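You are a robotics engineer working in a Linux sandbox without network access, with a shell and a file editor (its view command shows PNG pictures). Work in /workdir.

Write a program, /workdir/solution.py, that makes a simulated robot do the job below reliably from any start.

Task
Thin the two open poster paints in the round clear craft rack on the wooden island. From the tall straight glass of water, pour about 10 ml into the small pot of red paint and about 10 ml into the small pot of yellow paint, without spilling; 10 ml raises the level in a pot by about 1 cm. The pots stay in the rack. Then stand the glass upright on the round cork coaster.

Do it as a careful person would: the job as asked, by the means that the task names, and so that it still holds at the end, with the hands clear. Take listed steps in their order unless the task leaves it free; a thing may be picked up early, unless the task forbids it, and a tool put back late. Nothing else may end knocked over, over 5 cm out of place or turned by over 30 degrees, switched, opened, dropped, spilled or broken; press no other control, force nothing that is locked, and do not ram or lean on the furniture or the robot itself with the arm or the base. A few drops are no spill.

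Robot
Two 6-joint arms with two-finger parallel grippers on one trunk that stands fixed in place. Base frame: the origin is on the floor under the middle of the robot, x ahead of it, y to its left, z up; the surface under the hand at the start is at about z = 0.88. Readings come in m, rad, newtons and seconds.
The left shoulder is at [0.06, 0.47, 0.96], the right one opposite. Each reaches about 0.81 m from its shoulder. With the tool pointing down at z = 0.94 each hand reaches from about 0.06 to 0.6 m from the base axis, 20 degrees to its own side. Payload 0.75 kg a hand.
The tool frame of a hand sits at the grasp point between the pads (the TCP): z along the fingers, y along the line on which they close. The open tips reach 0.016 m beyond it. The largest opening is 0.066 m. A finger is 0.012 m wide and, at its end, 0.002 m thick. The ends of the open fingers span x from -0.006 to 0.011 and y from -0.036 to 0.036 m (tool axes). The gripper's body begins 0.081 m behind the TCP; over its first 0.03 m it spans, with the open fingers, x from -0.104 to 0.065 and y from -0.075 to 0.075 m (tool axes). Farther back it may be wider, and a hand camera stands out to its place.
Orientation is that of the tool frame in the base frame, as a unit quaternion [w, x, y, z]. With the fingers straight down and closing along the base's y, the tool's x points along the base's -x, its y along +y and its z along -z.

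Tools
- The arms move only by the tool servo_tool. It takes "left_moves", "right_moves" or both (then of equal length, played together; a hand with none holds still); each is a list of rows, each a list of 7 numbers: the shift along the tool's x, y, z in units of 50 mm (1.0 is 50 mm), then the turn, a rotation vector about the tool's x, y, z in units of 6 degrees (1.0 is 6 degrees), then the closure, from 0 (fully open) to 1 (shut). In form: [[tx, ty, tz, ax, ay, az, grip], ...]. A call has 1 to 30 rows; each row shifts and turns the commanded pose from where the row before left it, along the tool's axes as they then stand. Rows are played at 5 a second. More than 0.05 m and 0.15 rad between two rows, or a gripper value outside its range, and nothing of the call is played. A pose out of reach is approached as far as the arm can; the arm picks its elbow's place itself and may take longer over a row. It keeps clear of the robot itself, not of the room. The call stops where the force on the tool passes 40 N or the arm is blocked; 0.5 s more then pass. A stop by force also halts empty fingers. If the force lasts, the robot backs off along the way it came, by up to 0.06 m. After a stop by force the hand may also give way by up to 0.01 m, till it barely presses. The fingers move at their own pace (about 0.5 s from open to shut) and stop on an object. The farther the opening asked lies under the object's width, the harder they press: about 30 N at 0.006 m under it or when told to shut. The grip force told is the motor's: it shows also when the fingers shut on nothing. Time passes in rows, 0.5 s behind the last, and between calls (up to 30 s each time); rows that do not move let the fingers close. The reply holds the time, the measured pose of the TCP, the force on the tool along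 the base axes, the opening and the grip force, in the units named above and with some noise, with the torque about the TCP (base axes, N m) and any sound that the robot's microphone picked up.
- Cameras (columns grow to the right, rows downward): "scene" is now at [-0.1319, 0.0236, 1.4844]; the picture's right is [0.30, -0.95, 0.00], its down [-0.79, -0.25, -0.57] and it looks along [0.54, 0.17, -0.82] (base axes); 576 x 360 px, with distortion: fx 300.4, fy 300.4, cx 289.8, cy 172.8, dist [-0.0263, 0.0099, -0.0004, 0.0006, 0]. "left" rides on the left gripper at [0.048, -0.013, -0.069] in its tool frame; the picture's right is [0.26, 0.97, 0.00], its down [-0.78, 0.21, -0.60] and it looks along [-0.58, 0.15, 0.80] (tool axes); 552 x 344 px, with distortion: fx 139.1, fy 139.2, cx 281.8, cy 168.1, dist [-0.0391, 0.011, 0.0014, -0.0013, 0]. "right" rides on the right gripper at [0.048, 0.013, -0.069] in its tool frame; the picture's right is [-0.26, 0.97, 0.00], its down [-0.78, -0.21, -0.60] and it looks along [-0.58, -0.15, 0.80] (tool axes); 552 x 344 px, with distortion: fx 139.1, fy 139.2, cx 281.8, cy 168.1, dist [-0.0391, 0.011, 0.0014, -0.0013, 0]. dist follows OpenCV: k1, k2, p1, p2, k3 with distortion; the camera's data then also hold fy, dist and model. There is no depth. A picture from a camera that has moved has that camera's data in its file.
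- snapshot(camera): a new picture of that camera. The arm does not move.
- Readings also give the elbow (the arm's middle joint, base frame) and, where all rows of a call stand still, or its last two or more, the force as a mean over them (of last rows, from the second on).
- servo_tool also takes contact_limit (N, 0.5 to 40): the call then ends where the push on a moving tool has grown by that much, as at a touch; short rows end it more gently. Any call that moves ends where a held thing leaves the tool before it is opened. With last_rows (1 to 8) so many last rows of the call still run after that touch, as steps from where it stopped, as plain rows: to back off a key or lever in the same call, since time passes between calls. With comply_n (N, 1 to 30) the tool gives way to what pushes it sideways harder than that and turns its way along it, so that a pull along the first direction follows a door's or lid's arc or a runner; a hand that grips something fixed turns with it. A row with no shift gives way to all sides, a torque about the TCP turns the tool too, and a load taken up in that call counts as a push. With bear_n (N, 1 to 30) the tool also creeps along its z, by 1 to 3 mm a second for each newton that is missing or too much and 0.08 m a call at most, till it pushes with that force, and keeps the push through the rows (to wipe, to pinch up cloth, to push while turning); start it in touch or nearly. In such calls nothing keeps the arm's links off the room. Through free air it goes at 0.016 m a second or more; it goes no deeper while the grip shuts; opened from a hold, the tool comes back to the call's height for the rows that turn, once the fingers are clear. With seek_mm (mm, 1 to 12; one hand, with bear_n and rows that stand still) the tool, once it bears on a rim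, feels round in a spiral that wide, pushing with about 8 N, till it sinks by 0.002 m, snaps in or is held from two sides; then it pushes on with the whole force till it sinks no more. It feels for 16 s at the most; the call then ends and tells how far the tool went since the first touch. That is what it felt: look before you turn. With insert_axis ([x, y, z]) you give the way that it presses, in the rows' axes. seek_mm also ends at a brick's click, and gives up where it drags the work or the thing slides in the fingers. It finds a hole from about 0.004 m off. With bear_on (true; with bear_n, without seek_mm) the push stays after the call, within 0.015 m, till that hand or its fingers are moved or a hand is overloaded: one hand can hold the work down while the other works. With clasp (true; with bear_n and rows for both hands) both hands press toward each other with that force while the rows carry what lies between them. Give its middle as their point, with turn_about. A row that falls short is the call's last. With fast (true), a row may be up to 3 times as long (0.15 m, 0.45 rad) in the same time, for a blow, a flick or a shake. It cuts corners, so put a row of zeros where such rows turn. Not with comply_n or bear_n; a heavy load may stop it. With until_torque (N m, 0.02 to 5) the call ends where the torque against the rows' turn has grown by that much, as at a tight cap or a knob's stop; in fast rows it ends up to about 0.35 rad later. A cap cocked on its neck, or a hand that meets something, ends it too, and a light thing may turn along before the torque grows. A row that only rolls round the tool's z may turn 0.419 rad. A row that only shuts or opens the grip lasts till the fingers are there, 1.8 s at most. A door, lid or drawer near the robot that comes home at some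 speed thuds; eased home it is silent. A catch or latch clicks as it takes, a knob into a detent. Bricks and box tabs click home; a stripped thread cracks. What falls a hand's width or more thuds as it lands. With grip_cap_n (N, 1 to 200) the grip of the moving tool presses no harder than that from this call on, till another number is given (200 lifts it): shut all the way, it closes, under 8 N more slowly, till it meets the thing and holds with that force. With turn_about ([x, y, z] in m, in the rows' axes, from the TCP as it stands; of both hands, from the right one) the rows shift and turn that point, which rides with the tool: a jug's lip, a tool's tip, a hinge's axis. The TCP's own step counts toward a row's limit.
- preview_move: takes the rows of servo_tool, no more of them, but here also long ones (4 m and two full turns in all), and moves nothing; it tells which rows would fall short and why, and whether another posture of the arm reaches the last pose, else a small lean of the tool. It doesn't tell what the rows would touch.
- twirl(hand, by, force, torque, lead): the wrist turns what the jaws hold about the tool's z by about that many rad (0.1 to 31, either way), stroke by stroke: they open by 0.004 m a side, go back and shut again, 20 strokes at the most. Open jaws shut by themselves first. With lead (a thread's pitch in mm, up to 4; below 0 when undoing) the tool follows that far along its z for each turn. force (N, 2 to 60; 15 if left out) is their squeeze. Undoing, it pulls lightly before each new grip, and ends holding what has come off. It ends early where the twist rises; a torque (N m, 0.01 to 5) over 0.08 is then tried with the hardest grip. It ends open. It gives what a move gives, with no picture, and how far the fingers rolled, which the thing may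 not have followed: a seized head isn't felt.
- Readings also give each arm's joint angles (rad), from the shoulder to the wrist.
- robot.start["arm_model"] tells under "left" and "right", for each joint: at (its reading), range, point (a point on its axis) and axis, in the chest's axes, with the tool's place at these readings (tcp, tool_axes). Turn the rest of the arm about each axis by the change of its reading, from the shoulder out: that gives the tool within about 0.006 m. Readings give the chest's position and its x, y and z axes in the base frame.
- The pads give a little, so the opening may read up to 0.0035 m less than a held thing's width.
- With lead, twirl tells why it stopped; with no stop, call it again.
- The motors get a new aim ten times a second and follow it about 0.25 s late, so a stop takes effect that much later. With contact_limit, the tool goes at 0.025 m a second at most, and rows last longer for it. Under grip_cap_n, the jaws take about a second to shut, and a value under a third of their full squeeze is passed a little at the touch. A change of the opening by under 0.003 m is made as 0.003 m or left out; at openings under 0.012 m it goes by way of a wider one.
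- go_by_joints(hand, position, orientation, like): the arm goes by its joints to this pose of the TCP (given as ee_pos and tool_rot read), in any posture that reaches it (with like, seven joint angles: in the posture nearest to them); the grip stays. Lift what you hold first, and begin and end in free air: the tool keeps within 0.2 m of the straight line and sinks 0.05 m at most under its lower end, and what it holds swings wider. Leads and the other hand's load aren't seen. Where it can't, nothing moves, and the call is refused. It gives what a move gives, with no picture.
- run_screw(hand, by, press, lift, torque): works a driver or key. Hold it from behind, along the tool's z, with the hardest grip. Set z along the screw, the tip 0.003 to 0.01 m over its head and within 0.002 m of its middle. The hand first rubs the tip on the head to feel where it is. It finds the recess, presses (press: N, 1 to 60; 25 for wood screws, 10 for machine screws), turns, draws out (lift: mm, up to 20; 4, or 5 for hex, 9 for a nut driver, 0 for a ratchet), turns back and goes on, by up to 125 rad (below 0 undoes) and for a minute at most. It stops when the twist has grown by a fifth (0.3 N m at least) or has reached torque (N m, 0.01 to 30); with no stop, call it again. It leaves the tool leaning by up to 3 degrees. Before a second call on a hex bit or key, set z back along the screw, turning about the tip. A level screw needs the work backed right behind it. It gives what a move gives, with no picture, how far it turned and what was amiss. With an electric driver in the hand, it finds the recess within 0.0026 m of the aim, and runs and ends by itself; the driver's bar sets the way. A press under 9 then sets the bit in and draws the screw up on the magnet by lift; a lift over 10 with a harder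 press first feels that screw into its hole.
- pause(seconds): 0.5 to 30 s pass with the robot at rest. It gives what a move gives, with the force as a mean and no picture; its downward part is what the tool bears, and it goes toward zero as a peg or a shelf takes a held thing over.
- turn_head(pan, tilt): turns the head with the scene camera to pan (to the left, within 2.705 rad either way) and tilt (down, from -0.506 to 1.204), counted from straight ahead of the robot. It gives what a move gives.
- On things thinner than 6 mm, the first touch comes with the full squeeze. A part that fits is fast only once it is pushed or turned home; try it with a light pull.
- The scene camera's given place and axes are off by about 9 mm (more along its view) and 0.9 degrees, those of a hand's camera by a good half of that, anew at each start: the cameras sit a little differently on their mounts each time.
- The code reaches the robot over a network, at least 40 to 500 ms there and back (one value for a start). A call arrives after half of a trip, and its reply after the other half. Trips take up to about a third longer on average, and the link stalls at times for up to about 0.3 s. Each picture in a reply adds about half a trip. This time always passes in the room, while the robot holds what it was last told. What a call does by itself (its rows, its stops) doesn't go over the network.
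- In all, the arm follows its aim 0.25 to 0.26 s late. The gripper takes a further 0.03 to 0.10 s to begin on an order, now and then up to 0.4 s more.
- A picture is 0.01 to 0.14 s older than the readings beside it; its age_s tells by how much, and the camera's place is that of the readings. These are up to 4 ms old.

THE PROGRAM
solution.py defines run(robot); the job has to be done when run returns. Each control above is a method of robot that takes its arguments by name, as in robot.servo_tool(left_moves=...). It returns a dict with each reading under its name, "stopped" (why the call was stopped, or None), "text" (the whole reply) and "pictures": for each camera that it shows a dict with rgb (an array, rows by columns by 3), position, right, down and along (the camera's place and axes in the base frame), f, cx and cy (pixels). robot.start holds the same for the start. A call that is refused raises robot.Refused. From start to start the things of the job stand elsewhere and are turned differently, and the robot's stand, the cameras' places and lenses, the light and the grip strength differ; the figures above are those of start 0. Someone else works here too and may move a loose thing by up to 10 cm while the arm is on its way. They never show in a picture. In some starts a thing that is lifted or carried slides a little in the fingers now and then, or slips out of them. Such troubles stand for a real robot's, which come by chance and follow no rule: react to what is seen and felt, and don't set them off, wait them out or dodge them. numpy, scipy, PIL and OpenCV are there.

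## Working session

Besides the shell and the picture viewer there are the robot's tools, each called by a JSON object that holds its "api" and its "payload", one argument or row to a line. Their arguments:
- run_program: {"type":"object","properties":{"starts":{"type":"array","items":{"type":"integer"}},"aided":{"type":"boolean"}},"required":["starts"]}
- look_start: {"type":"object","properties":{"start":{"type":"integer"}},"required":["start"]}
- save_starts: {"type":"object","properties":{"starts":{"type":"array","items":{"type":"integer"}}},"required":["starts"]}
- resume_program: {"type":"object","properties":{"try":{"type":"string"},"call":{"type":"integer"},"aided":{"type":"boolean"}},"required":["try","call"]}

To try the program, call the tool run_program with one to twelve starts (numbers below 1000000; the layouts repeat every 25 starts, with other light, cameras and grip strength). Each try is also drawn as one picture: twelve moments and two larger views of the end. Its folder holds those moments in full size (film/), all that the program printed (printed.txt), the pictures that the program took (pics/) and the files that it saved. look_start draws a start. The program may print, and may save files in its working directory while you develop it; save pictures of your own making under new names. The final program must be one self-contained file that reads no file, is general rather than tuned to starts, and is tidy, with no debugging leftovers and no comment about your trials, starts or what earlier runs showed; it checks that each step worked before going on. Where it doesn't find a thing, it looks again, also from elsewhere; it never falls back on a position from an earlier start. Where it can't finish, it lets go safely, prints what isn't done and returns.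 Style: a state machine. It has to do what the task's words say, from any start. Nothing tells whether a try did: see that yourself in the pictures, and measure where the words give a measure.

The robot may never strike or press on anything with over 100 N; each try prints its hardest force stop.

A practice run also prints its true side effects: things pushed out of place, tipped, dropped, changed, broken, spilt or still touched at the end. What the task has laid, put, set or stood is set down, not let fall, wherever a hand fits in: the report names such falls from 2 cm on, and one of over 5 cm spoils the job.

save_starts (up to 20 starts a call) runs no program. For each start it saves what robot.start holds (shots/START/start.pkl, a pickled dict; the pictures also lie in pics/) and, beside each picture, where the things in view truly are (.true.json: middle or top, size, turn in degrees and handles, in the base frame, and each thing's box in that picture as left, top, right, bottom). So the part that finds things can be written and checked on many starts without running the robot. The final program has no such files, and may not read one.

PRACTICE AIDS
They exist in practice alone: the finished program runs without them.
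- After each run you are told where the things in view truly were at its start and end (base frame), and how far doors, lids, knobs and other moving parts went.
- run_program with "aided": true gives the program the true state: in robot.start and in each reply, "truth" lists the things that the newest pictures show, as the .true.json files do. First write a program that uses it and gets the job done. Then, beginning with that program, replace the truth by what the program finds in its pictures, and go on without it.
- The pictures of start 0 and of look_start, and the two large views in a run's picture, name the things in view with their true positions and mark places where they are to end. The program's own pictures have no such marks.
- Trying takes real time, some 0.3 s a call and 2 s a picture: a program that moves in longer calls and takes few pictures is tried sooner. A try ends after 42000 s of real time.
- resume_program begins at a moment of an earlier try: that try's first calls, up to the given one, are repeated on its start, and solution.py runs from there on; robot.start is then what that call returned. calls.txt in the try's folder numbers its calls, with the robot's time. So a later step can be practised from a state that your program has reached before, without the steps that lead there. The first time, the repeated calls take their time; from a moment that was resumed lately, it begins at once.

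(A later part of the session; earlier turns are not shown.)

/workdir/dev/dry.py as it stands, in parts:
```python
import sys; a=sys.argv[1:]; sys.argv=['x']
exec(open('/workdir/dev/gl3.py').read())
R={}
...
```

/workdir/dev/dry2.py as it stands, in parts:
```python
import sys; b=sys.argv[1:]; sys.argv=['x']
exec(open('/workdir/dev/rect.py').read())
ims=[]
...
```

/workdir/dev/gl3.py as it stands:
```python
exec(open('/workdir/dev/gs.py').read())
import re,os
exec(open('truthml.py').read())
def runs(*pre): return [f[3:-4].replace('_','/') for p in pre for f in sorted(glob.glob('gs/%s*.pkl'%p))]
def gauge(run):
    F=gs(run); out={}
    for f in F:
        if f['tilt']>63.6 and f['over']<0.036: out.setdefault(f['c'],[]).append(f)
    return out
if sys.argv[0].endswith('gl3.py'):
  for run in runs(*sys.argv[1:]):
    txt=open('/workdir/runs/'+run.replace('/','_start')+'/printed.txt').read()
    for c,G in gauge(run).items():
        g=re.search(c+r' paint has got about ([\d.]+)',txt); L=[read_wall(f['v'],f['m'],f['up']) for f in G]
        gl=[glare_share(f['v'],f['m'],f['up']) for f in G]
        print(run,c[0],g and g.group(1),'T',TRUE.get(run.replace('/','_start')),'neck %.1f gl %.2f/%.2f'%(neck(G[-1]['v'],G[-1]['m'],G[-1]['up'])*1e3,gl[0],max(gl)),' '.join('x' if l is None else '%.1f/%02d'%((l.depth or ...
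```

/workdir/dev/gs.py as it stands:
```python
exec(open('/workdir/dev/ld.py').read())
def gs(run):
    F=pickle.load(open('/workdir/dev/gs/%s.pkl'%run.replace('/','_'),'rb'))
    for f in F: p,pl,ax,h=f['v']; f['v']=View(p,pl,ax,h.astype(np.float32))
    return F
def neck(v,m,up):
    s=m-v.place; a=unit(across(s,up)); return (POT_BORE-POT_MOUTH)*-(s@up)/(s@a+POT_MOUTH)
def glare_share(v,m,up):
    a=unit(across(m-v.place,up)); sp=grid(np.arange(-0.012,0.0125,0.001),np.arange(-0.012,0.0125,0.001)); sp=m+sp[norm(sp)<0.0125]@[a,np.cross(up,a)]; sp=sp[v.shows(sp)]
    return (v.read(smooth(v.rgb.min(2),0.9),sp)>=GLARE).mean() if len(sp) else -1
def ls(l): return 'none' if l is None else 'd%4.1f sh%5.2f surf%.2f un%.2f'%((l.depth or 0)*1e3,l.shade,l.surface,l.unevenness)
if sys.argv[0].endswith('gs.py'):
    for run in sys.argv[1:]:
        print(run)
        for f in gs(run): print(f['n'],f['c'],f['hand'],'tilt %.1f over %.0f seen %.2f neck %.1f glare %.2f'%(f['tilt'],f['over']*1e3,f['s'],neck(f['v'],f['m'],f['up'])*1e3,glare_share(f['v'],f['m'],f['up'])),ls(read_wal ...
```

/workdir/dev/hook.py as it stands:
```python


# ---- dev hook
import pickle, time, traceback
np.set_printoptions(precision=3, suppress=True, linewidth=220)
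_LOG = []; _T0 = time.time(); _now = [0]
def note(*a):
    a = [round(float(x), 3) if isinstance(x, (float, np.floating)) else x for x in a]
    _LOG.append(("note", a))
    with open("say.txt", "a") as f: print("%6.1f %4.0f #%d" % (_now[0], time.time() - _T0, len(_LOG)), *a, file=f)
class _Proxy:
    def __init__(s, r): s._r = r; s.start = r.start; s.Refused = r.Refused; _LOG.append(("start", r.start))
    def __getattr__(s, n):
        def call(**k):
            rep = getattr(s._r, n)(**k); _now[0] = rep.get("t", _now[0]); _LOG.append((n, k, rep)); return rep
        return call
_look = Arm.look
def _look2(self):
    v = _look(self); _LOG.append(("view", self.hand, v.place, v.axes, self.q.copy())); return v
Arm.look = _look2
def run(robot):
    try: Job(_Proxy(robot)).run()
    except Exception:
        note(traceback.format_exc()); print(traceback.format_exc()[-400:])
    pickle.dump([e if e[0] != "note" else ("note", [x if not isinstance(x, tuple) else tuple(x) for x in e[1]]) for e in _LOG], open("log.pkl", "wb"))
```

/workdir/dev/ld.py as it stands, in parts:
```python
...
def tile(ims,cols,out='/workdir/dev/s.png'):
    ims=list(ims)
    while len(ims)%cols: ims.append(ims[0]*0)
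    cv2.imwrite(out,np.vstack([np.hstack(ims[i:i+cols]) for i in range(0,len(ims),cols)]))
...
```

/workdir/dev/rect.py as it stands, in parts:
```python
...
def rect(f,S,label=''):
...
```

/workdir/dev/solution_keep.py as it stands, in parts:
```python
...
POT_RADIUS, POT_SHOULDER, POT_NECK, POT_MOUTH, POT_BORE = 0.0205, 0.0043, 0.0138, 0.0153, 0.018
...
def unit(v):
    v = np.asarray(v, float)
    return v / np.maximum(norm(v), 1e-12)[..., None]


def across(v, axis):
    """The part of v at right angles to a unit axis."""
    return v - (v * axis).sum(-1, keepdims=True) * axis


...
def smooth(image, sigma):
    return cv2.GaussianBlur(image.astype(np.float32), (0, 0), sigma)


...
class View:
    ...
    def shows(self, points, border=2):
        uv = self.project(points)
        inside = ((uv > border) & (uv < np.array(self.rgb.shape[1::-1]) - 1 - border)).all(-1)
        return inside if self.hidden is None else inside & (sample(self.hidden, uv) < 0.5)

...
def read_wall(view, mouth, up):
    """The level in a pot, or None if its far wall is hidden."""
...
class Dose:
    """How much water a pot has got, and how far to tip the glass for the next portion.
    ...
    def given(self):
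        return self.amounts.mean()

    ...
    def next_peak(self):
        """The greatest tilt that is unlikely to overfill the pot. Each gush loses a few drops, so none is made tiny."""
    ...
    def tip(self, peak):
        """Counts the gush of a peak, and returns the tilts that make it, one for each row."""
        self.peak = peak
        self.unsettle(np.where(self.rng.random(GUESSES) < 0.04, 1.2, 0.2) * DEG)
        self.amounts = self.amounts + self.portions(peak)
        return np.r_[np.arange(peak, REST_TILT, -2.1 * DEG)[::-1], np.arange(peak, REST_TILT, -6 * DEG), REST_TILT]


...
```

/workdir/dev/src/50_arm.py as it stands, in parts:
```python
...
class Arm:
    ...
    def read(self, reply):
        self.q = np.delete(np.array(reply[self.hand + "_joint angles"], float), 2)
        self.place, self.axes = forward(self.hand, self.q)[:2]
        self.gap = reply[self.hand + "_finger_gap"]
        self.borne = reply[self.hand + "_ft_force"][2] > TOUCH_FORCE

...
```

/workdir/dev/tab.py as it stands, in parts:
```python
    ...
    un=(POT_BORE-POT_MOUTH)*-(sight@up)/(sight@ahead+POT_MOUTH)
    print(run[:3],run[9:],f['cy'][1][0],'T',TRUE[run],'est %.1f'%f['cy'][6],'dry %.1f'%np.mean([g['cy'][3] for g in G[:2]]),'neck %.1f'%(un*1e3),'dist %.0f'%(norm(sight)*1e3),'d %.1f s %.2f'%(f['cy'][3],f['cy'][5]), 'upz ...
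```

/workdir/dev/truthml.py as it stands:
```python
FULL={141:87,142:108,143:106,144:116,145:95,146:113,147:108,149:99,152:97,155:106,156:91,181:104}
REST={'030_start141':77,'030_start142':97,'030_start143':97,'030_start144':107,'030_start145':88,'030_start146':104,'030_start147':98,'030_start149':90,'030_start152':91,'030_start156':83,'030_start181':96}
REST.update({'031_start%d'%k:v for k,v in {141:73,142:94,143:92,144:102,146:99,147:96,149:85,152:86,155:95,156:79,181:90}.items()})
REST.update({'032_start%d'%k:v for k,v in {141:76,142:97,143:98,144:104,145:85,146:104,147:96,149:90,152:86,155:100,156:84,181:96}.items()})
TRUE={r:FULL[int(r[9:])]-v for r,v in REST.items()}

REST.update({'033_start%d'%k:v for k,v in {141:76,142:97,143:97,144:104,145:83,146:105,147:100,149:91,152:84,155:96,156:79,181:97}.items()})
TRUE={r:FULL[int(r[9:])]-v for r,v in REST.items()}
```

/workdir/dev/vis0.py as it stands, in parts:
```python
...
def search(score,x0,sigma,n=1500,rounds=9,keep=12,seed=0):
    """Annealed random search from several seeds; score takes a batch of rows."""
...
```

View /workdir/dev/s.png

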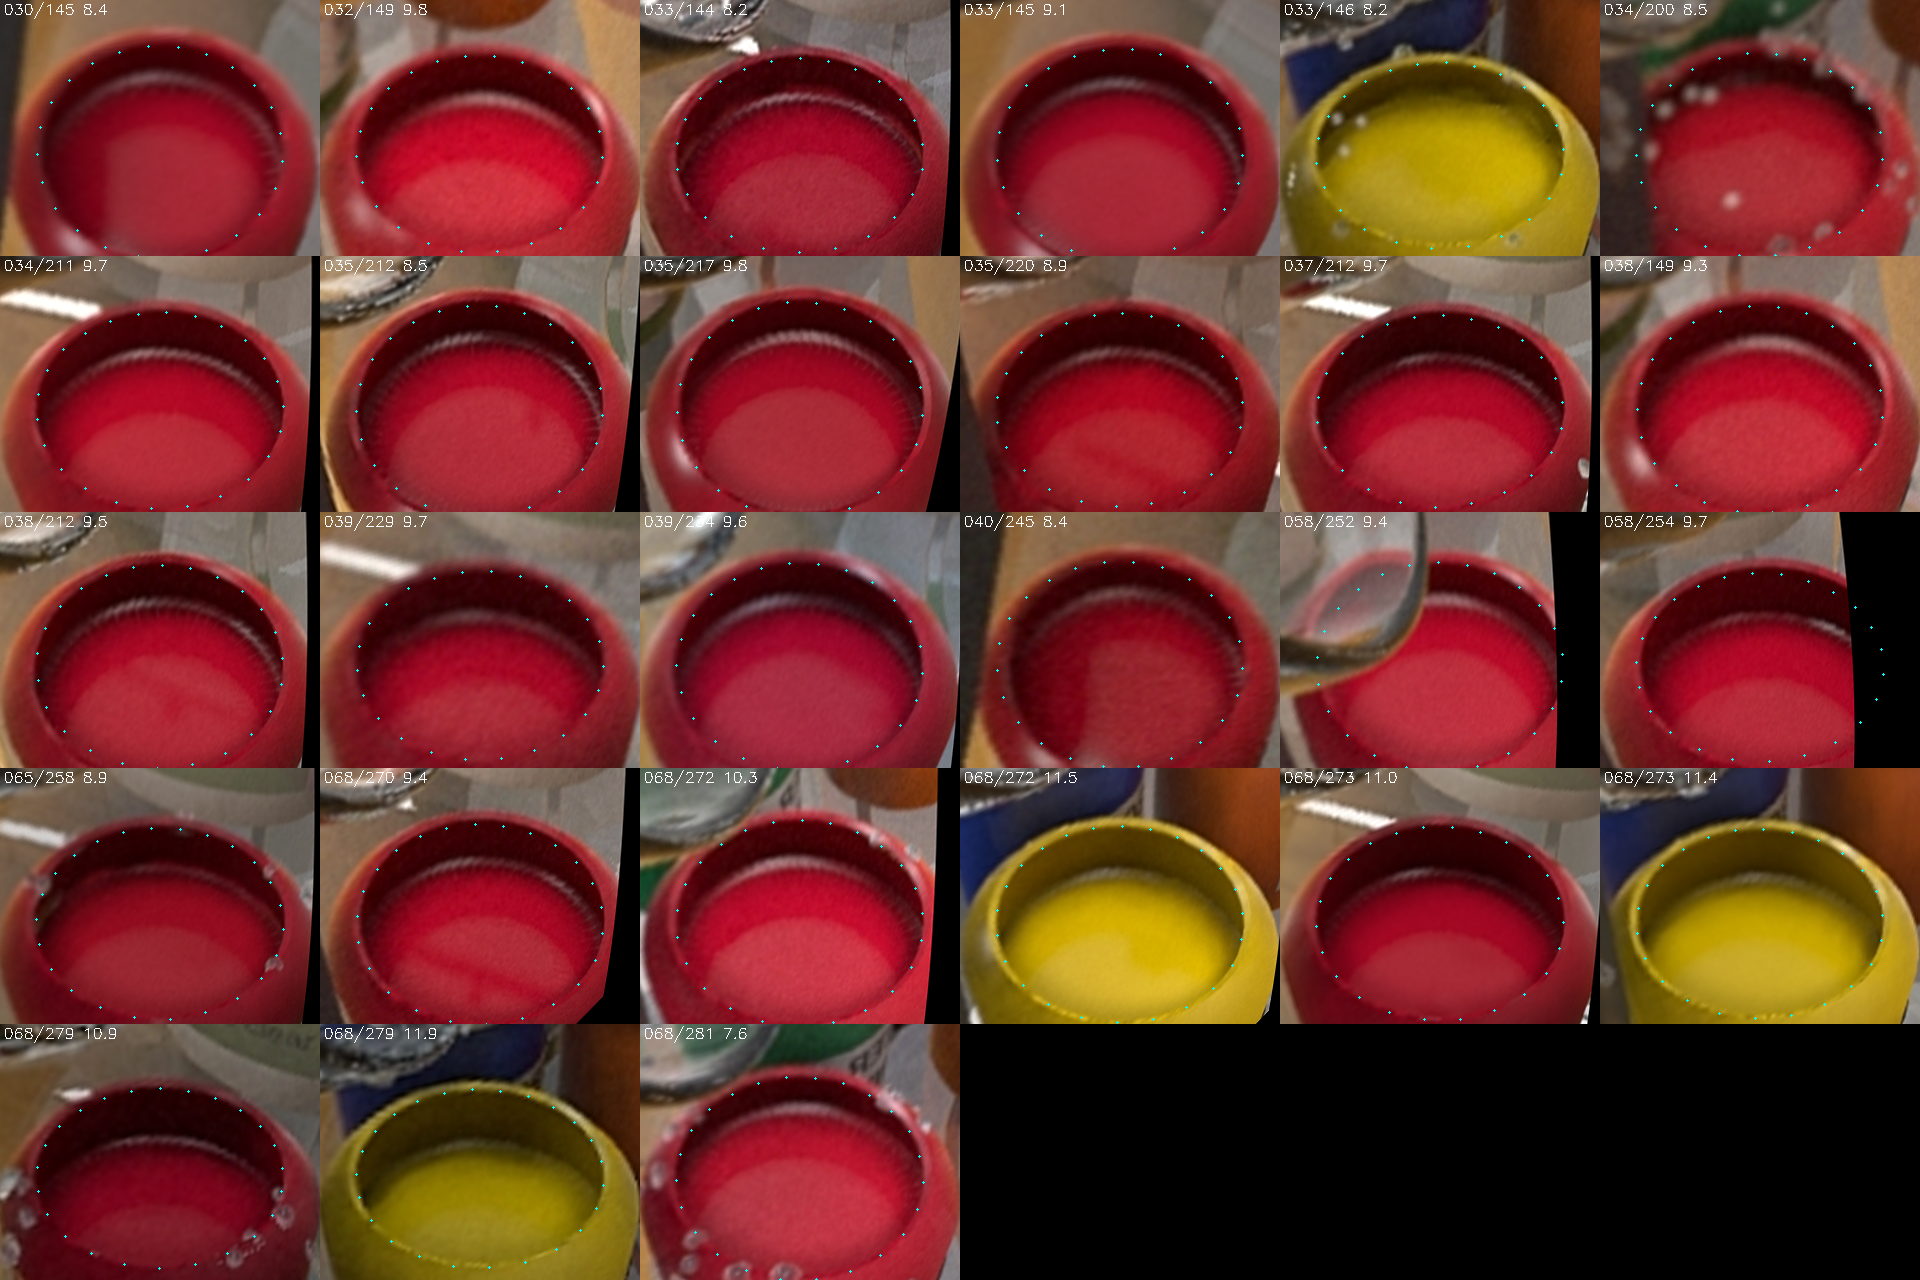

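```bash
cd /workdir/dev; cat > rpl.py <<'EOF'
import sys; b=sys.argv[1:]; sys.argv=['x']
exec(open('/workdir/dev/gl3.py').read())
for run in runs(*b):
    txt=open('/workdir/runs/'+run.replace('/','_start')+'/printed.txt').read()
    for c,G in gauge(run).items():
        g=re.search(c+r' paint has got about ([\d.]+)',txt)
        top=np.median([f['tilt'] for f in G[-3:]]); G=[f for f in G if f['tilt']>top-2.5]
        L=[l for l in (read_wall(f['v'],f['m'],f['up']) for f in G) if l and not l.dazzling]
        if not L or (L[0].depth or 0)<0.008 or all(l.depth for l in L): continue
        d=Dose(L[0]); d.read(L[0]); s=''
        for l in L[1:]:
            d.tip(d.next_peak()); d.read(l)
            cl=l.surface-L[0].surface+2*l.unevenness<0.17
            if d.given()>3: s+=' %.1f/%02d%s=%.1f'%((l.depth or 0)*1e3,100*l.shade,'c' if cl else '',d.given())
        print(run,c[0],'est',g and g.group(1),'T',TRUE.get(run.replace('/','_start')),'dry %.1f'%(L[0].depth*1e3),s)
EOF
python rpl.py 03 04 05 06
```

```text
030/144 r est 9.5 T 9 dry 10.6  4.2/12c=6.2 0.0/04c=9.5 0.0/01c=10.4
030/145 r est 10.4 T 7 dry 8.4  0.0/01c=8.2 0.0/00c=9.3
031/181 y est 10.2 T 14 dry 11.0  6.9/64=3.5 3.1/36=8.4 3.3/34=8.8 3.6/37=8.8 3.6/34=8.9 3.7/33=8.8 3.9/36=8.6 0.0/00c=10.1 0.0/00c=11.1
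032/142 r est 10.2 T 11 dry 10.2  6.4/35c=3.2 4.3/16c=5.6 3.3/03c=7.7 0.0/00c=9.1
032/144 y est 8.3 T 12 dry 11.8  7.4/74=4.5 5.8/38=8.0 0.0/00=12.4
032/145 y est 9.2 T 10 dry 11.8  9.4/70=3.1 9.7/76=3.6 9.1/70=3.7 7.9/65=4.8 6.5/52=6.6 4.9/30=8.8 0.0/01c=10.1
032/147 r est 11.2 T 12 dry 10.5  4.7/45=6.5 3.9/08=10.1 0.0/01=12.7
032/149 r est 10.3 T 9 dry 9.8  5.5/54=4.6 6.1/33=7.8 6.3/30=8.5 0.0/00c=9.4
033/141 y est 10.5 T 11 dry 11.0  7.7/69=4.2 7.3/69=5.2 6.6/60=6.3 6.1/58=6.7 4.6/04c=8.0 0.0/03c=9.6
033/143 r est 10.3 T 9 dry 10.8  6.2/52=5.0 5.6/41=6.9 0.0/01c=9.6 0.0/00c=10.5
033/144 r est 12.7 T 12 dry 9.7  7.6/62=3.5 6.9/66=4.3 4.7/52=6.3 4.1/20=9.6 0.0/00=11.8
033/145 r est 10.1 T 12 dry 9.8  7.7/80=3.5 4.7/15c=5.1 4.3/10c=6.4 0.0/02c=8.9 0.0/00c=9.8 0.0/00c=10.6
033/152 y est 10.7 T 13 dry 11.9  9.3/64=3.1 7.8/59=4.9 6.5/47=6.6 5.5/36=8.0 0.0/00c=10.1
033/156 r est 9.3 T 12 dry 10.2  3.9/03c=6.9 0.0/00c=9.2
034/200 r est 10.0 T None dry 10.0  6.7/67=3.8 4.9/37=7.0 0.0/01c=9.2
034/200 y est 10.5 T None dry 11.6  8.3/59=3.8 5.9/10c=7.3 4.8/04c=8.8 0.0/01c=10.1
034/203 r est 12.7 T None dry 11.0  8.3/58=3.8 8.2/72=4.2 6.3/61=5.4 4.6/35=7.9 0.0/02=10.7
034/206 r est 9.1 T None dry 10.4  5.5/65=5.2 5.8/21c=5.3 4.7/11c=6.3 0.0/01c=9.0
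034/206 y est 10.6 T None dry 11.3  7.7/66=4.4 7.0/61=5.9 5.3/53=7.0 5.4/07c=8.2 0.0/04c=9.7
034/207 r est 12.8 T None dry 9.8  5.2/22=7.6 0.0/02=10.0 0.0/02=11.6
034/208 r est 11.1 T None dry 10.1  5.0/53=5.9 3.7/04c=7.4 4.0/10c=7.8 0.0/00c=10.2
034/209 y est 9.3 T None dry 11.5  7.7/63=4.4 5.3/46=7.2 3.8/38=8.5 3.7/41=8.7 0.0/01c=9.9
034/211 r est 10.2 T None dry 9.7  5.6/49=5.1 4.8/47=6.5 5.1/26=8.7 2.8/29=8.8 0.0/00c=9.6
034/211 y est 10.4 T None dry 11.8  9.4/75=3.1 8.5/23c=5.8 4.4/08c=8.0 3.4/00c=9.2 0.0/00c=10.3
035/212 r est 9.3 T None dry 8.5  4.6/16c=3.6 3.8/05c=5.5 0.0/03c=8.2 5.1/04c=8.8 6.8/46=8.2 0.0/00c=9.3 6.0/37=8.9 6.0/38=8.8 0.0/00c=9.6
035/213 r est 10.5 T None dry 10.6  6.3/56=4.0 4.8/45=6.9 3.1/31=8.5 3.4/34=8.5 3.5/34=8.5 0.0/00c=9.6 0.0/00c=10.5
035/215 r est 10.1 T None dry 10.5  5.5/55=5.5 4.7/45=7.3 4.1/04c=8.0 0.0/02c=9.4
035/217 y est 9.2 T None dry 11.6  7.8/38c=3.7 5.9/24c=5.8 4.3/09c=7.8 3.8/05c=8.7 0.0/01c=10.1
035/218 r est 9.8 T None dry 10.6  7.1/70=3.1 7.2/02c=7.5 5.9/00c=8.4 4.9/55=8.1 0.0/00c=9.5
035/219 r est 9.6 T None dry 11.2  7.7/67=4.0 7.0/65=5.2 5.7/21c=6.0 3.9/05c=8.0 0.0/02c=9.8
035/221 y est 10.4 T None dry 11.5  6.0/25c=5.3 3.9/05c=8.1 3.4/01c=9.0 0.0/00c=10.1
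035/222 y est 10.6 T None dry 11.0  7.0/54=4.8 6.2/46=6.7 4.6/06c=7.7 4.6/05c=8.0 0.0/01c=9.6 0.0/00c=10.6 0.0/00c=11.7
035/223 r est 9.8 T None dry 10.0  6.2/30c=3.4 5.4/12c=5.5 0.0/00c=9.0 0.0/00c=9.8
035/223 y est 10.9 T None dry 11.5  7.6/25c=4.5 8.3/67=5.1 8.5/62=4.8 7.6/61=4.9 7.0/52=5.8 6.3/11c=7.4 5.4/05c=8.5 5.8/04c=8.7 0.0/03c=10.1
037/216 r est 10.1 T None dry 11.0  4.5/13c=6.4 0.0/01c=9.7
038/147 r est 9.9 T None dry 10.5  4.9/44=6.5 5.2/54=6.9 4.8/47=6.8 4.6/12c=6.2 4.6/10c=6.3 0.0/03c=9.5 0.0/02c=10.7
038/147 y est 8.9 T None dry 11.3  5.3/21c=5.9 0.0/02c=10.0 3.8/24=9.9 3.5/02c=10.3
038/212 r est 9.5 T None dry 9.5  0.0/02c=8.7 5.0/70=7.6 3.8/06c=7.6 0.0/00c=9.0
038/212 y est 10.7 T None dry 11.9  7.3/72=5.3 3.7/03c=8.8 5.4/51=8.8 5.6/49=8.8 3.8/00c=9.4 0.0/00c=10.8
039/225 r est 9.0 T None dry 10.6  6.6/59=4.2 4.2/37=7.3 3.6/37=8.0 3.2/31=8.5 0.0/00c=9.5
039/226 y est 9.1 T None dry 11.5  4.9/19c=6.3 3.5/04c=8.4 0.0/00c=9.9
039/227 r est 10.3 T None dry 10.7  5.1/45=6.4 3.5/00c=8.2 0.0/00c=9.5 0.0/00c=10.5
039/228 r est 9.6 T None dry 10.6  6.5/30c=3.8 4.3/04c=7.1 0.0/00c=9.4
039/229 r est 10.6 T None dry 9.7  3.4/08=8.2 0.0/01=12.2
039/231 r est 10.1 T None dry 10.7  4.8/48=6.4 5.4/41=7.9 7.8/37=8.1 6.8/32=8.4 6.8/28=8.7 0.0/00c=9.8
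039/232 r est 12.0 T None dry 10.7  4.9/55=6.2 3.6/07c=7.5 3.5/08c=8.0 0.0/01c=9.9 0.0/00=12.2
039/234 y est 10.5 T None dry 11.6  5.2/18c=6.4 4.2/04c=8.5 0.0/01c=10.1
040/232 r est 9.5 T None dry 10.6  5.0/07c=6.6 3.6/03c=7.9 0.0/01c=9.3
040/237 r est 9.9 T None dry 10.4  7.7/82=3.7 5.4/15c=5.4 4.0/01c=7.9 4.0/02c=8.4 0.0/00c=9.5
040/237 y est 10.5 T None dry 11.9  6.2/53=6.6 4.3/48=8.2 4.3/46=8.6 0.0/00c=10.2
040/240 r est 9.9 T None dry 10.8  6.2/63=4.8 4.1/35=7.9 3.3/02c=8.5 0.0/02c=9.7
040/241 r est 9.6 T None dry 10.5  6.9/65=3.3 5.7/30=8.0 0.0/00c=9.5
040/242 y est 10.1 T None dry 11.6  7.6/17c=5.7 4.4/05c=8.4 0.0/00c=10.0
040/243 r est 9.6 T None dry 11.0  6.9/64=4.5 3.2/37=8.2 0.0/01c=9.8
040/244 r est 8.6 T None dry 10.5  5.4/25c=4.7 0.0/00c=9.0
040/245 r est 9.0 T None dry 8.4  3.0/05c=5.2 0.0/00c=8.2
058/246 r est 10.1 T None dry 10.8  7.4/32c=3.4 4.4/08c=6.7 3.6/27=8.9 0.0/01c=9.9
058/246 y est 9.2 T None dry 11.5  6.8/63=5.1 5.6/08c=7.8 5.4/07c=8.4 0.0/00c=9.9
058/247 r est 10.8 T None dry 10.2  4.9/07c=6.4 0.0/00=12.2
058/249 r est 10.0 T None dry 10.2  6.2/30=6.5 6.3/27=8.5 0.0/01c=9.7
058/250 r est 9.8 T None dry 10.7  3.4/03c=7.6 3.8/02c=8.5 0.0/01c=9.8
058/256 y est 10.5 T None dry 11.1  0.0/01c=10.4
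065/260 r est 9.6 T None dry 10.8  6.5/02c=7.1 6.1/15c=7.0 4.1/12c=6.5 5.1/04c=7.6 4.5/06c=8.5 3.5/03c=8.5 0.0/02c=10.0
065/260 y est 10.0 T None dry 10.9  6.5/67=5.0 5.3/04c=7.8 4.8/05c=8.5 6.1/39=8.7 0.0/01c=9.8
065/261 r est 9.4 T None dry 10.5  4.5/13c=5.9 0.0/00c=9.4
065/261 y est 10.1 T None dry 11.4  6.4/60=5.7 4.9/32=8.5 5.0/34=8.7 0.0/00c=10.0
065/262 r est 9.6 T None dry 10.1  5.5/22c=4.5 3.5/00c=7.5 0.0/00c=9.1 0.0/00c=10.0 0.0/00c=10.8
065/267 r est 9.6 T None dry 10.6  4.3/34=7.4 5.3/28=8.6 0.0/00c=9.6
065/267 y est 10.1 T None dry 11.8  7.9/61=3.6 7.3/56=5.7 7.4/53=6.7 6.6/51=6.4 5.5/40=7.2 0.0/01c=10.3
065/268 r est 9.5 T None dry 10.8  3.6/06c=7.3 0.0/00c=9.6
068/270 r est 9.0 T None dry 9.4  4.4/45=6.2 0.0/00c=8.9 4.3/53=7.8 4.4/53=7.4 0.0/00c=8.7
068/271 r est 9.0 T None dry 10.0  6.6/55=4.0 5.6/05c=6.8 5.9/07c=7.6 5.7/08c=6.9 4.8/07c=6.8 0.0/04c=8.5 0.0/02c=9.6
068/273 r est 9.5 T None dry 10.8  7.0/76=4.4 4.1/49=7.5 0.0/00c=9.6
068/275 r est 9.4 T None dry 10.5  6.0/22c=4.7 3.7/01c=7.6 0.0/01c=9.5
068/276 r est 9.5 T None dry 10.8  4.5/05c=7.1 0.0/01c=9.5
068/277 r est 8.8 T None dry 9.9  5.4/57=5.0 4.8/06c=6.9 4.5/06c=7.5 4.2/05c=7.0 0.0/02c=8.8
068/281 y est 10.0 T None dry 11.2  3.8/09c=7.3 5.3/11c=7.9 0.0/00c=9.8
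```

```bash
cd /workdir/dev; cat > gry.py <<'EOF'
import sys; b=sys.argv[1:]; sys.argv=['x']
exec(open('/workdir/dev/rect.py').read())
def grey(f):
    view,mouth,up=f['v'],f['m'],f['up']
    rgb=smooth(view.rgb,0.5); image=(rgb.max(2)-rgb.min(2))/(rgb.max(2)+10); sight=mouth-view.place
    ahead, angles = unit(across(sight, up)), np.linspace(-0.5, 0.5, 21)[:, None]
    under_neck = (POT_BORE - POT_MOUTH) * -(sight @ up) / (sight @ ahead + POT_MOUTH)
    depths = np.arange(under_neck - 0.0005, 0.016, 0.0001)
    wall = mouth + POT_BORE * (np.cos(angles) * ahead + np.sin(angles) * np.cross(up, ahead))
    wall = wall[:, None] - depths[:, None] * up
    wall = wall[view.shows(wall[:, len(depths) // 3])]
    if len(wall)<7: return None
    p=np.percentile(view.read(image,wall),50,axis=0)
    low=p[-20:].mean(); ends=depths[p>(p.max()+low)/2]
    return low,p.max(),ends[-1]*1e3,under_neck*1e3
ims=[]; lows=[]
for run in runs(*b):
    for c,G in gauge(run).items():
        s='';n=0
        for f in G:
            g=grey(f); l=read_wall(f['v'],f['m'],f['up'])
            if not g or not l: continue
            lows.append(g[0]); d=(l.depth or 0)*1e3
            if g[0]<0.42: n+=1; s+=' [%.1f/%02d>%.1f x%.1f %.2f-%.2f%s]'%(d,100*l.shade,g[2],g[2]-g[3],g[0],g[1],'' if l.surface-L0.surface+2*l.unevenness<0.12 else ' CLEAR'); ims.append((g[2]-g[3],rect(f,240,'%s x%.1f'%(run,g[2]-g[3]))))
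            elif d<9: s+=' %.1f/%02d'%(d,100*l.shade)
            if d>8 and g[0]>0.42 and not s: L0=l
        if n: print(run,c[0],'T',TRUE.get(run.replace('/','_start')),s)
print(np.histogram(lows,np.arange(0,1.01,0.05))[0])
ims.sort(key=lambda x:x[0]); tile([i for x,i in ims if x<3.4][:56],8)
EOF
python gry.py 03 04 05 06
```

```text
032/145 y T 10  7.9/65 6.5/52 4.9/30 [0.0/01>4.4 x1.9 0.17-0.61]
033/141 y T 11  7.7/69 7.3/69 6.6/60 6.1/58 [4.6/04>4.5 x1.5 0.30-0.78] [0.0/03>4.0 x1.0 0.30-0.64]
033/145 r T 12  7.3/77 7.7/80 [4.7/15>5.6 x2.5 0.19-0.71] [4.3/10>4.7 x1.6 0.19-0.68] [0.0/02>3.2 x0.1 0.19-0.47] 0.0/00 0.0/00
033/146 y T 8  8.2/62 7.0/58 6.8/53 6.1/48 3.9/38 [5.7/07>5.4 x3.1 0.20-0.81]
033/152 y T 13  7.8/59 6.5/47 5.5/36 [0.0/00>3.5 x1.3 0.10-0.35]
034/200 y T None  8.3/59 [5.9/10>6.3 x4.1 0.14-0.82] [4.8/04>5.3 x3.1 0.14-0.80] [0.0/01>3.8 x1.6 0.15-0.64]
034/201 y T None  7.0/53 8.4/57 7.2/53 [6.4/13>6.6 x4.1 0.20-0.75] [5.5/04>5.7 x3.2 0.20-0.54] [5.4/06>5.5 x3.0 0.20-0.57]
034/204 y T None  [6.8/14>6.8 x4.5 0.24-0.79] [5.7/09>6.1 x3.8 0.24-0.77] [5.1/04>4.9 x2.6 0.25-0.68]
034/206 y T None  8.9/74 7.7/66 7.0/61 5.3/53 [5.4/07>5.0 x2.5 0.18-0.76] [0.0/04>3.9 x1.3 0.19-0.65]
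034/208 r T None  8.1/74 5.0/53 [3.7/04>4.5 x2.1 0.15-0.65] [4.0/10>4.7 x2.3 0.15-0.66 CLEAR] 0.0/00
034/211 y T None  [8.5/23>9.3 x6.6 0.24-0.85] 4.4/08 3.4/00 0.0/00
035/212 r T None  8.5/87 8.0/83 [4.6/16>5.3 x2.1 0.20-0.72] [3.8/05>4.1 x0.9 0.20-0.57] [0.0/03>3.4 x0.2 0.20-0.40] [5.1/04>4.5 x1.3 0.20-0.45] 6.8/46 0.0/00 6.0/37 6.0/38 0.0/00
035/215 r T None  8.5/65 5.5/55 4.7/45 [4.1/04>3.8 x1.4 0.38-0.70] 0.0/02
035/216 y T None  [8.5/29>10.8 x8.9 0.10-0.87 CLEAR] [7.8/24>9.9 x8.0 0.11-0.85 CLEAR] [7.5/24>9.2 x7.3 0.11-0.86 CLEAR] [7.4/22>8.3 x6.4 0.11-0.83] [5.8/10>5.9 x4.0 0.11-0.79] [5.0/05>5.2 x3.3 0.12-0.75] [4.1/04>4.1 x2.2 0.13-0.71] [4.0/03>4.0 x2.0 0.13-0.69] [4.4/02>3.8 x1.8 0.13-0.64]
035/218 y T None  [9.5/32>10.2 x7.2 0.07-0.83] 7.9/42 6.2/30 4.4/10 4.0/04
035/219 r T None  [10.2/55>10.6 x8.2 0.11-0.82 CLEAR] 7.7/67 7.0/65 [5.7/21>6.0 x3.6 0.14-0.81] [3.9/05>4.5 x2.1 0.14-0.69 CLEAR] [0.0/02>3.4 x1.0 0.40-0.64]
035/222 r T None  7.9/66 5.7/54 4.7/48 2.9/28 3.3/30 [5.5/06>5.6 x3.1 0.13-0.60]
035/222 y T None  7.0/54 6.2/46 [4.6/06>4.8 x2.4 0.13-0.72] [4.6/05>4.8 x2.3 0.14-0.73] 0.0/01 0.0/00 0.0/00
035/223 y T None  [7.6/25>9.4 x6.9 0.16-0.90] 8.3/67 8.5/62 7.6/61 7.0/52 [6.3/11>6.5 x4.0 0.18-0.73] [5.4/05>5.3 x2.8 0.17-0.75] [5.8/04>4.8 x2.3 0.27-0.75] [0.0/03>4.1 x1.6 0.35-0.69]
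038/147 r T None  4.9/44 5.2/54 4.8/47 [4.6/12>5.3 x2.6 0.14-0.70] [4.6/10>4.9 x1.9 0.14-0.76] [0.0/03>3.6 x0.5 0.16-0.57 CLEAR] [0.0/02>3.5 x0.4 0.15-0.49 CLEAR]
039/224 y T None  4.5/19 [4.7/00>4.5 x1.8 0.21-0.66]
039/232 r T None  8.2/72 4.9/55 [3.6/07>5.3 x3.0 0.09-0.67 CLEAR] [3.5/08>5.3 x3.0 0.09-0.66 CLEAR] 0.0/01 0.0/00
039/232 y T None  [10.5/38>11.1 x8.9 0.10-0.85 CLEAR] 8.0/71 [6.5/16>6.8 x4.5 0.10-0.86] [4.7/04>5.2 x2.9 0.12-0.82] [5.1/08>5.3 x3.0 0.11-0.85]
039/233 r T None  [9.5/49>10.0 x7.4 0.10-0.82 CLEAR] 3.7/11
039/233 y T None  [7.6/21>8.2 x5.6 0.14-0.81] [6.4/12>7.0 x4.4 0.15-0.68] [5.1/05>5.5 x2.9 0.15-0.68]
039/235 y T None  8.7/66 7.5/62 7.5/58 6.4/52 5.6/47 4.5/27 [5.0/03>4.9 x2.4 0.22-0.76]
040/232 r T None  8.8/72 [5.0/07>5.0 x2.7 0.09-0.62] [3.6/03>4.2 x1.9 0.09-0.60 CLEAR] 0.0/01
040/236 y T None  [9.1/26>10.1 x7.5 0.21-0.84] [7.6/17>9.0 x6.4 0.22-0.86] [7.4/19>8.0 x5.4 0.22-0.86] [7.1/16>7.6 x5.0 0.22-0.87] 3.3/03
040/237 r T None  8.2/81 8.2/84 7.7/82 [5.4/15>6.0 x3.0 0.11-0.61] [4.0/01>3.8 x0.8 0.11-0.46] [4.0/02>4.1 x1.1 0.15-0.45] 0.0/00
040/238 r T None  8.8/77 8.1/70 [4.1/10>5.4 x2.7 0.29-0.77] [3.4/02>3.6 x0.8 0.30-0.69] [3.4/02>3.6 x0.9 0.29-0.67]
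040/238 y T None  [8.2/22>8.7 x6.3 0.24-0.87] [7.0/15>7.0 x4.6 0.26-0.85] [5.0/06>5.1 x2.7 0.26-0.85] [3.7/04>3.6 x1.2 0.26-0.76] [3.6/04>3.8 x1.4 0.26-0.77]
040/239 y T None  [9.3/31>10.3 x8.1 0.15-0.88] [7.5/19>8.5 x6.3 0.16-0.84] [7.2/19>7.5 x5.3 0.16-0.85] [5.6/05>5.8 x3.6 0.16-0.82]
040/242 y T None  [7.6/17>8.0 x4.9 0.17-0.88] [4.4/05>4.4 x1.3 0.18-0.77] 0.0/00
058/246 r T None  [7.4/32>8.3 x5.7 0.16-0.82] [4.4/08>5.4 x2.8 0.17-0.69] 3.6/27 0.0/01
058/246 y T None  6.8/63 [5.6/08>5.7 x3.0 0.20-0.73] [5.4/07>5.1 x2.4 0.20-0.81] 0.0/00
058/253 y T None  8.5/62 [6.6/11>6.9 x4.5 0.18-0.62] [5.0/06>5.6 x3.2 0.19-0.73]
058/254 y T None  [11.4/35>11.7 x9.0 0.18-0.87] 4.4/36
058/255 y T None  [10.3/32>10.7 x8.6 0.19-0.84 CLEAR] 7.0/49 5.4/41 4.0/42 4.5/33
065/260 r T None  [6.5/02>6.5 x3.8 0.41-0.72] [6.1/15>6.7 x4.0 0.12-0.71] [4.1/12>6.1 x3.4 0.12-0.67] [5.1/04>5.2 x2.5 0.31-0.66] [4.5/06>4.4 x1.7 0.28-0.64] [3.5/03>3.5 x0.8 0.13-0.59] [0.0/02>3.4 x0.6 0.13-0.56]
065/260 y T None  [9.7/33>10.5 x7.6 0.09-0.85] 6.5/67 [5.3/04>4.7 x1.8 0.11-0.72] [4.8/05>4.3 x1.4 0.11-0.72] 6.1/39 0.0/01
065/263 y T None  6.5/58 5.4/45 5.3/39 [5.6/05>4.9 x2.4 0.19-0.76] [5.3/03>5.3 x2.8 0.19-0.80]
065/264 y T None  [11.2/37>12.1 x9.8 0.25-0.88 CLEAR] 8.1/72 [5.0/06>5.2 x2.8 0.27-0.87] 4.2/26
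065/266 y T None  9.0/69 5.8/48 [5.4/00>4.4 x2.0 0.26-0.65]
065/267 y T None  7.9/61 7.3/56 7.4/53 6.6/51 5.5/40 [0.0/01>4.1 x1.7 0.19-0.63]
065/268 y T None  [10.2/37>10.9 x8.6 0.13-0.85 CLEAR] 8.3/74 5.0/47 3.3/10
065/269 r T None  [4.6/03>4.9 x2.0 0.18-0.62] [0.0/02>4.2 x1.4 0.19-0.57]
068/270 y T None  6.7/64 [5.6/14>6.1 x3.5 0.20-0.84] [5.3/13>5.6 x2.9 0.20-0.85] [4.5/09>5.2 x2.6 0.21-0.84]
068/271 r T None  [9.7/46>10.3 x7.2 0.10-0.84] 8.6/68 6.6/55 [5.6/05>4.5 x1.5 0.10-0.51] [5.9/07>5.6 x2.4 0.10-0.56] [5.7/08>5.8 x2.6 0.11-0.60] [4.8/07>4.5 x1.3 0.11-0.61] [0.0/04>4.0 x0.8 0.12-0.60] 0.0/02
068/275 r T None  8.1/59 [6.0/22>6.4 x4.0 0.26-0.83] [3.7/01>3.5 x1.1 0.34-0.66] [0.0/01>3.5 x1.1 0.27-0.60]
068/276 y T None  [9.7/32>10.2 x7.9 0.13-0.85] 7.5/55 6.1/45 5.0/30 5.4/29 4.2/19
068/277 r T None  9.0/77 8.1/70 8.5/74 5.4/57 [4.8/06>5.1 x2.2 0.16-0.66] [4.5/06>4.8 x2.0 0.16-0.66] [4.2/05>4.6 x1.8 0.16-0.67] [0.0/02>4.3 x1.4 0.26-0.62]
068/279 y T None  [9.9/38>12.0 x9.8 0.10-0.82 CLEAR] 7.7/64 [3.7/04>3.9 x1.7 0.13-0.75] 3.4/22
068/280 y T None  [9.9/39>11.4 x9.0 0.05-0.85] 6.8/62 [5.4/05>5.7 x3.3 0.08-0.68] [4.8/06>5.0 x2.6 0.06-0.67]
068/281 y T None  8.8/68 [3.8/09>5.3 x2.9 0.13-0.81] [5.3/11>5.3 x2.8 0.13-0.83] 0.0/00
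[  1  12  44  41  18  17   3   1   2   1   2   4   2  30 172 249 503 513 225  17]
```

View /workdir/dev/s.png

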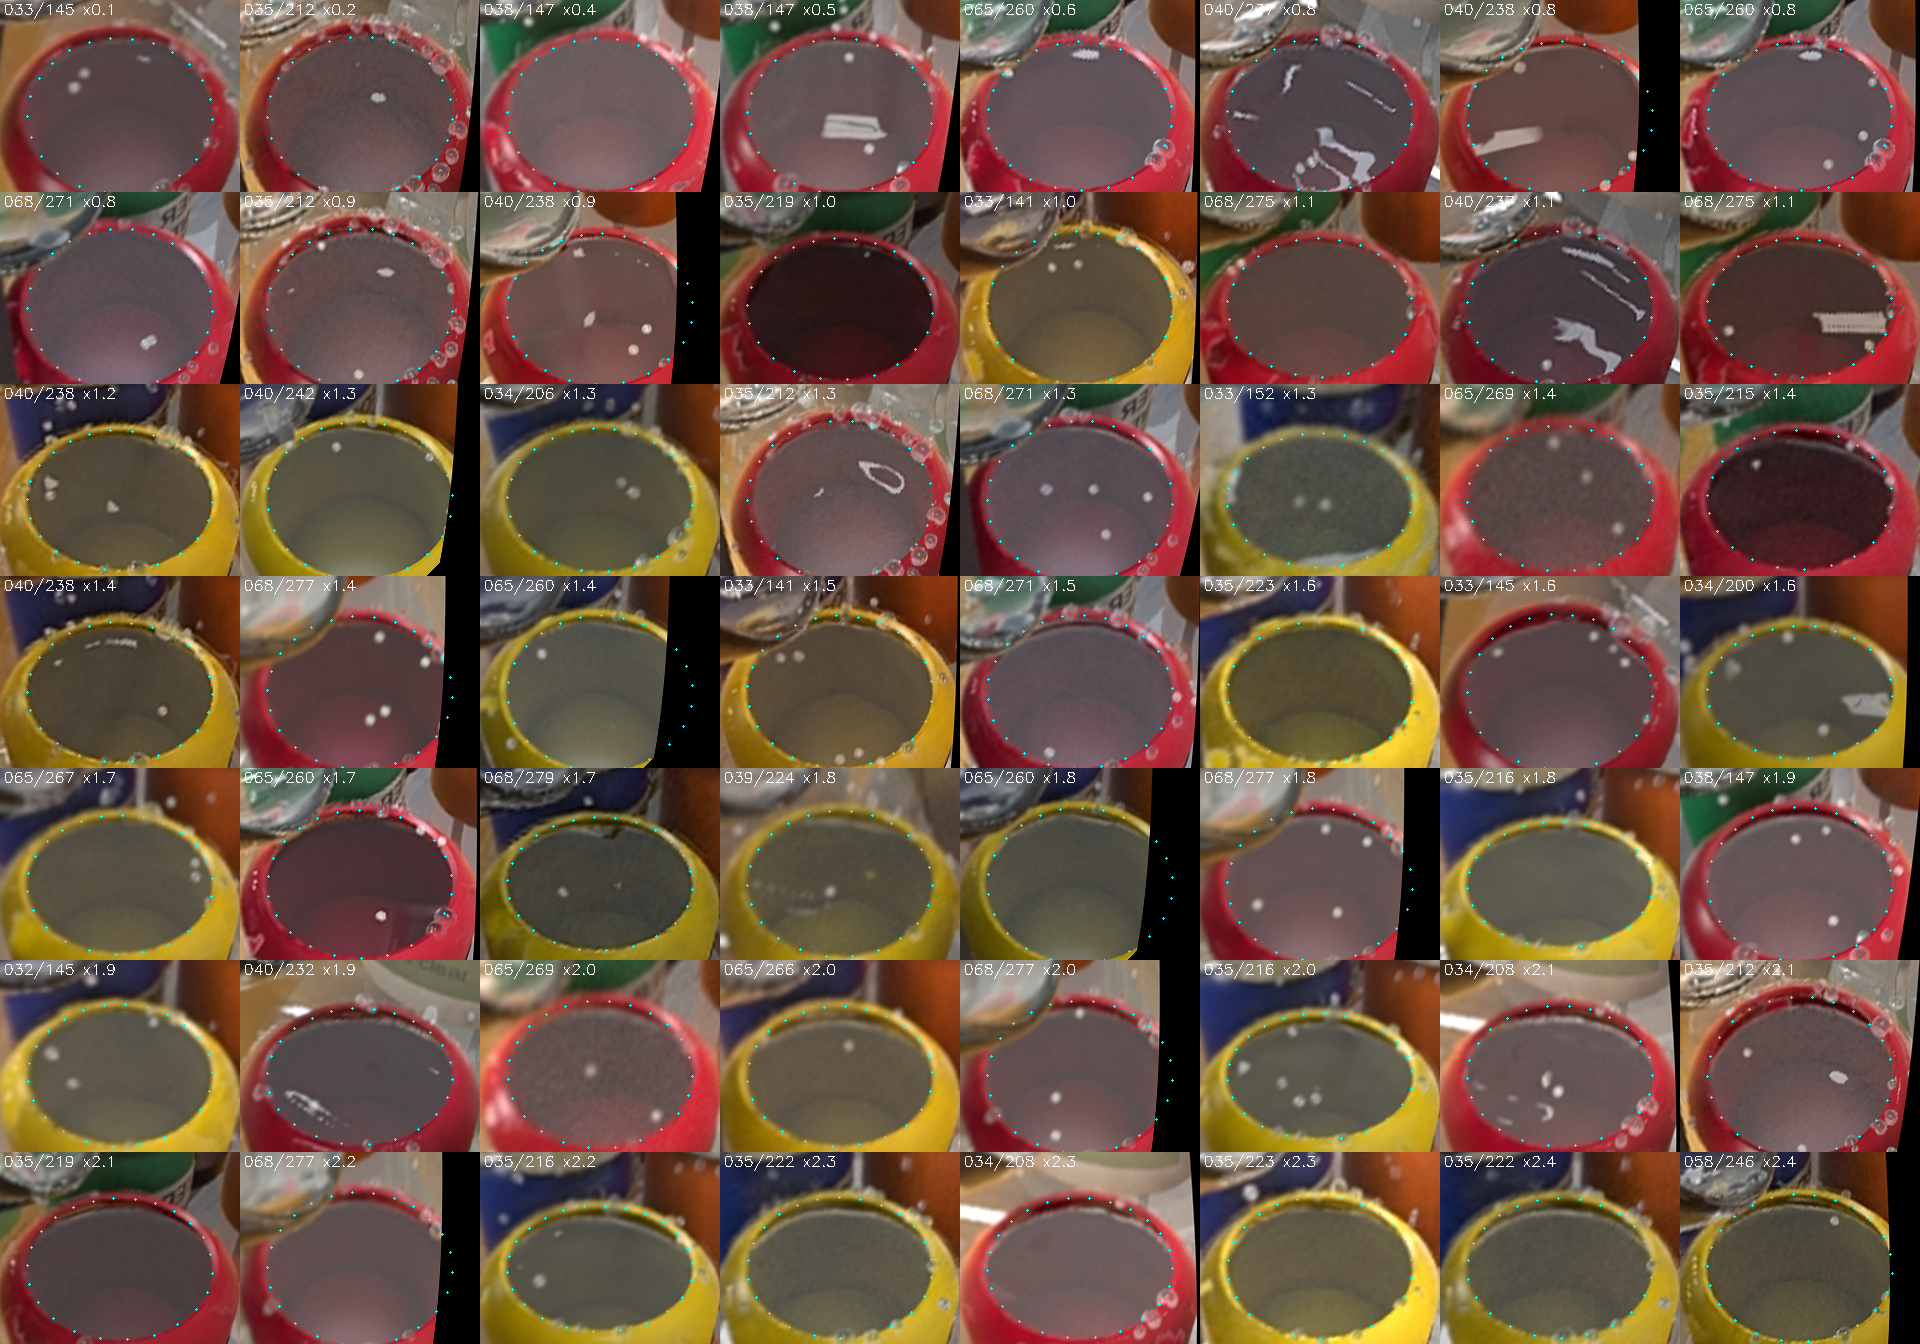

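```bash
cd /workdir/dev; ls -t x_*.py; ls ../runs/033_start141; tail -40 ../runs/033_start141/solution.py; cat build.py; grep -n "Level(" -r src pour_wet.txt *.py | grep -v solution_ | head
```

```text
x_esc.py
x_tip.py
x_side.py
x_touch.py
x_stream.py
x_res.py
x_low.py
calls.txt
film.png
log.pkl
printed.txt
say.txt
solution.py
def _dump(self):
    arm = self.arm
    self.hold_aside()
    way = roll_for(self.hold, arm.aimed_axes(), 135 * DEG)
    if abs(arm.aim[5] + SIDE[arm.hand] * way) > 2.95:
        way = way - np.sign(way) * 270 * DEG
    arm.roll(np.linspace(0, way, 31)[1:] * 0.5)
    arm.roll(np.linspace(0, way, 31)[1:] * 0.5)
    self.robot.pause(seconds=4)
    print("tilt", round(tilt_of(self.hold, arm.axes) / DEG))
Job.dump = _dump
_CFG = {141: ([-0.123, -0.0313, 1.4989, 2.373], 'yellow', False, 0.0), 142: ([-0.1236, 0.0033, 1.49, 2.344], 'yellow', False, 0.0), 146: ([-0.1155, -0.004, 1.5021, 2.392], 'yellow', False, 0.0), 147: ([-0.1387, 0.0113, 1.4751, 2.35], 'yellow', False, 0.0), 149: ([-0.1158, 0.0162, 1.5038, 3.1430000000000002], 'yellow', False, 0.0), 152: ([-0.1181, -0.0071, 1.4981, 2.605], 'yellow', False, 0.0), 143: ([-0.1092, -0.0054, 1.515, 2.4459999999999997], 'red', False, 0.0), 144: ([-0.1114, -0.0231, 1.5162, 2.946], 'red', False, 0.0), 145: ([-0.1122, -0.0003, 1.5081, 2.727], 'red', False, 0.0), 155: ([-0.1136, -0.0146, 1.5075, 2.8689999999999998], 'red', False, 0.0), 156: ([-0.1219, 0.0003, 1.4921, 2.314], 'red', False, 0.0), 181: ([-0.1226, -0.0013, 1.4913, 2.596], 'red', False, 0.0)}

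def _init3(self, robot):
    global DOSE
    _init(self, robot); p = robot.start["pictures"]["scene"]; key = np.r_[p["position"], p["f"] / 100]
    s = min(_CFG, key=lambda s: norm(key - _CFG[s][0])); _, colour, self._over, dose = _CFG[s]
    self.to_thin = [colour]; DOSE = dose or DOSE; print("experiment", s, colour, self._over, DOSE)
Job.__init__ = _init3
_rise = Job.rise
def _rise2(self):
    dose = self.to_thin and self.doses.get(self.to_thin[0])
    if self._over and dose and dose.over():
        self._over = False
        for more in (0.6, 1.0, 1.4):
            peak = dose.peak + more * DEG
            tilts = np.r_[np.arange(peak, REST_TILT, -2.1 * DEG)[::-1], np.arange(peak, REST_TILT, -6 * DEG), REST_TILT]
            self.arm.roll(roll_for(self.hold, self.arm.aimed_axes(), tilts, self.pot_up))
            self.arm.look(); note("extra", more)
    _rise(self)
Job.rise = _rise2
_aside = Job.hold_aside
def _dump2(self):
    def aside():
        _aside(self)
        if self.arm.hand == "left":
            self.arm.travel([np.r_[-1.65, self.arm.q[1:]]], 0.7)
    self.hold_aside = aside
    _dump(self)
Job.dump = _dump2
import sys,glob,re
mode=sys.argv[1]
s=''.join(open(f).read() for f in sorted(glob.glob('/workdir/dev/src/*.py')))
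s=s.replace('POUR_STATE\n',open('/workdir/dev/pour_dry.txt' if mode=='dry' else '/workdir/dev/pour_wet.txt').read())
if mode=='final': s=re.sub(r'^ *note\(.*\n','',s,flags=re.M)
else: s+=open('/workdir/dev/hook.py').read()
for f in sys.argv[2:]: s+=open(f).read()
open('/workdir/solution.py','w').write(s); compile(s,'solution.py','exec'); print(s.count('\n'),'lines')
src/32_close.py:296:    return Level(ends[0] if banded else None, shade, surface, surface - dim, (white > DAZZLE).mean() > 0.35)
before_wrap.py:644:    return Level(ends[0] if len(ends) else None, surface - light[depths > 0.003].mean(), surface, surface - dim)
dsim.py:3:    r=np.random.default_rng(seed); on=r.normal(74.7,2.2); gain=gm*np.exp(.15*r.normal()); vis=r.normal(6.2,.8); sh0=r.normal(4.7,.7); g=0; d=Dose(Level(.011,0)); e0=r.normal(0,.2); wet=0; n=0; big=0; o=''
dsim.py:13:        d.read(Level(None if rise is None else .011-rise/ML_PER_RISE,.17*max(g-sh0,0)+r.normal(0,np.interp(g,[3,6],[.06,.18]))))
dsim2.py:5:    dry=(full+r.normal(-.4,.6))*1e-3; d=Dose(Level(dry,0)); e0=r.normal(-.2,.4); wet=0; n=0; o=''; grey=False
dsim2.py:18:        d.read(Level(None if rise is None else dry-rise/ML_PER_RISE,sh))
dsim4.py:15:        return Level(None if none else d*1e-3,sh+n()*(0.015+0.06*sh),0.3 if reg!=wrong else 0,0)
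dsim4.py:16:    D=Dose(Level((dry+n()*0.2)*1e-3,dd,0,0)); k=0; wet=0
dsim5.py:25:        return Level(None if none else d*1e-3,sh+n()*(0.015+0.06*sh),0.3 if reg!=wrong else 0,0)
dsim5.py:26:    D=Dose(Level((dry+n()*0.2)*1e-3,dd,0,0)); k=0; wet=0
```

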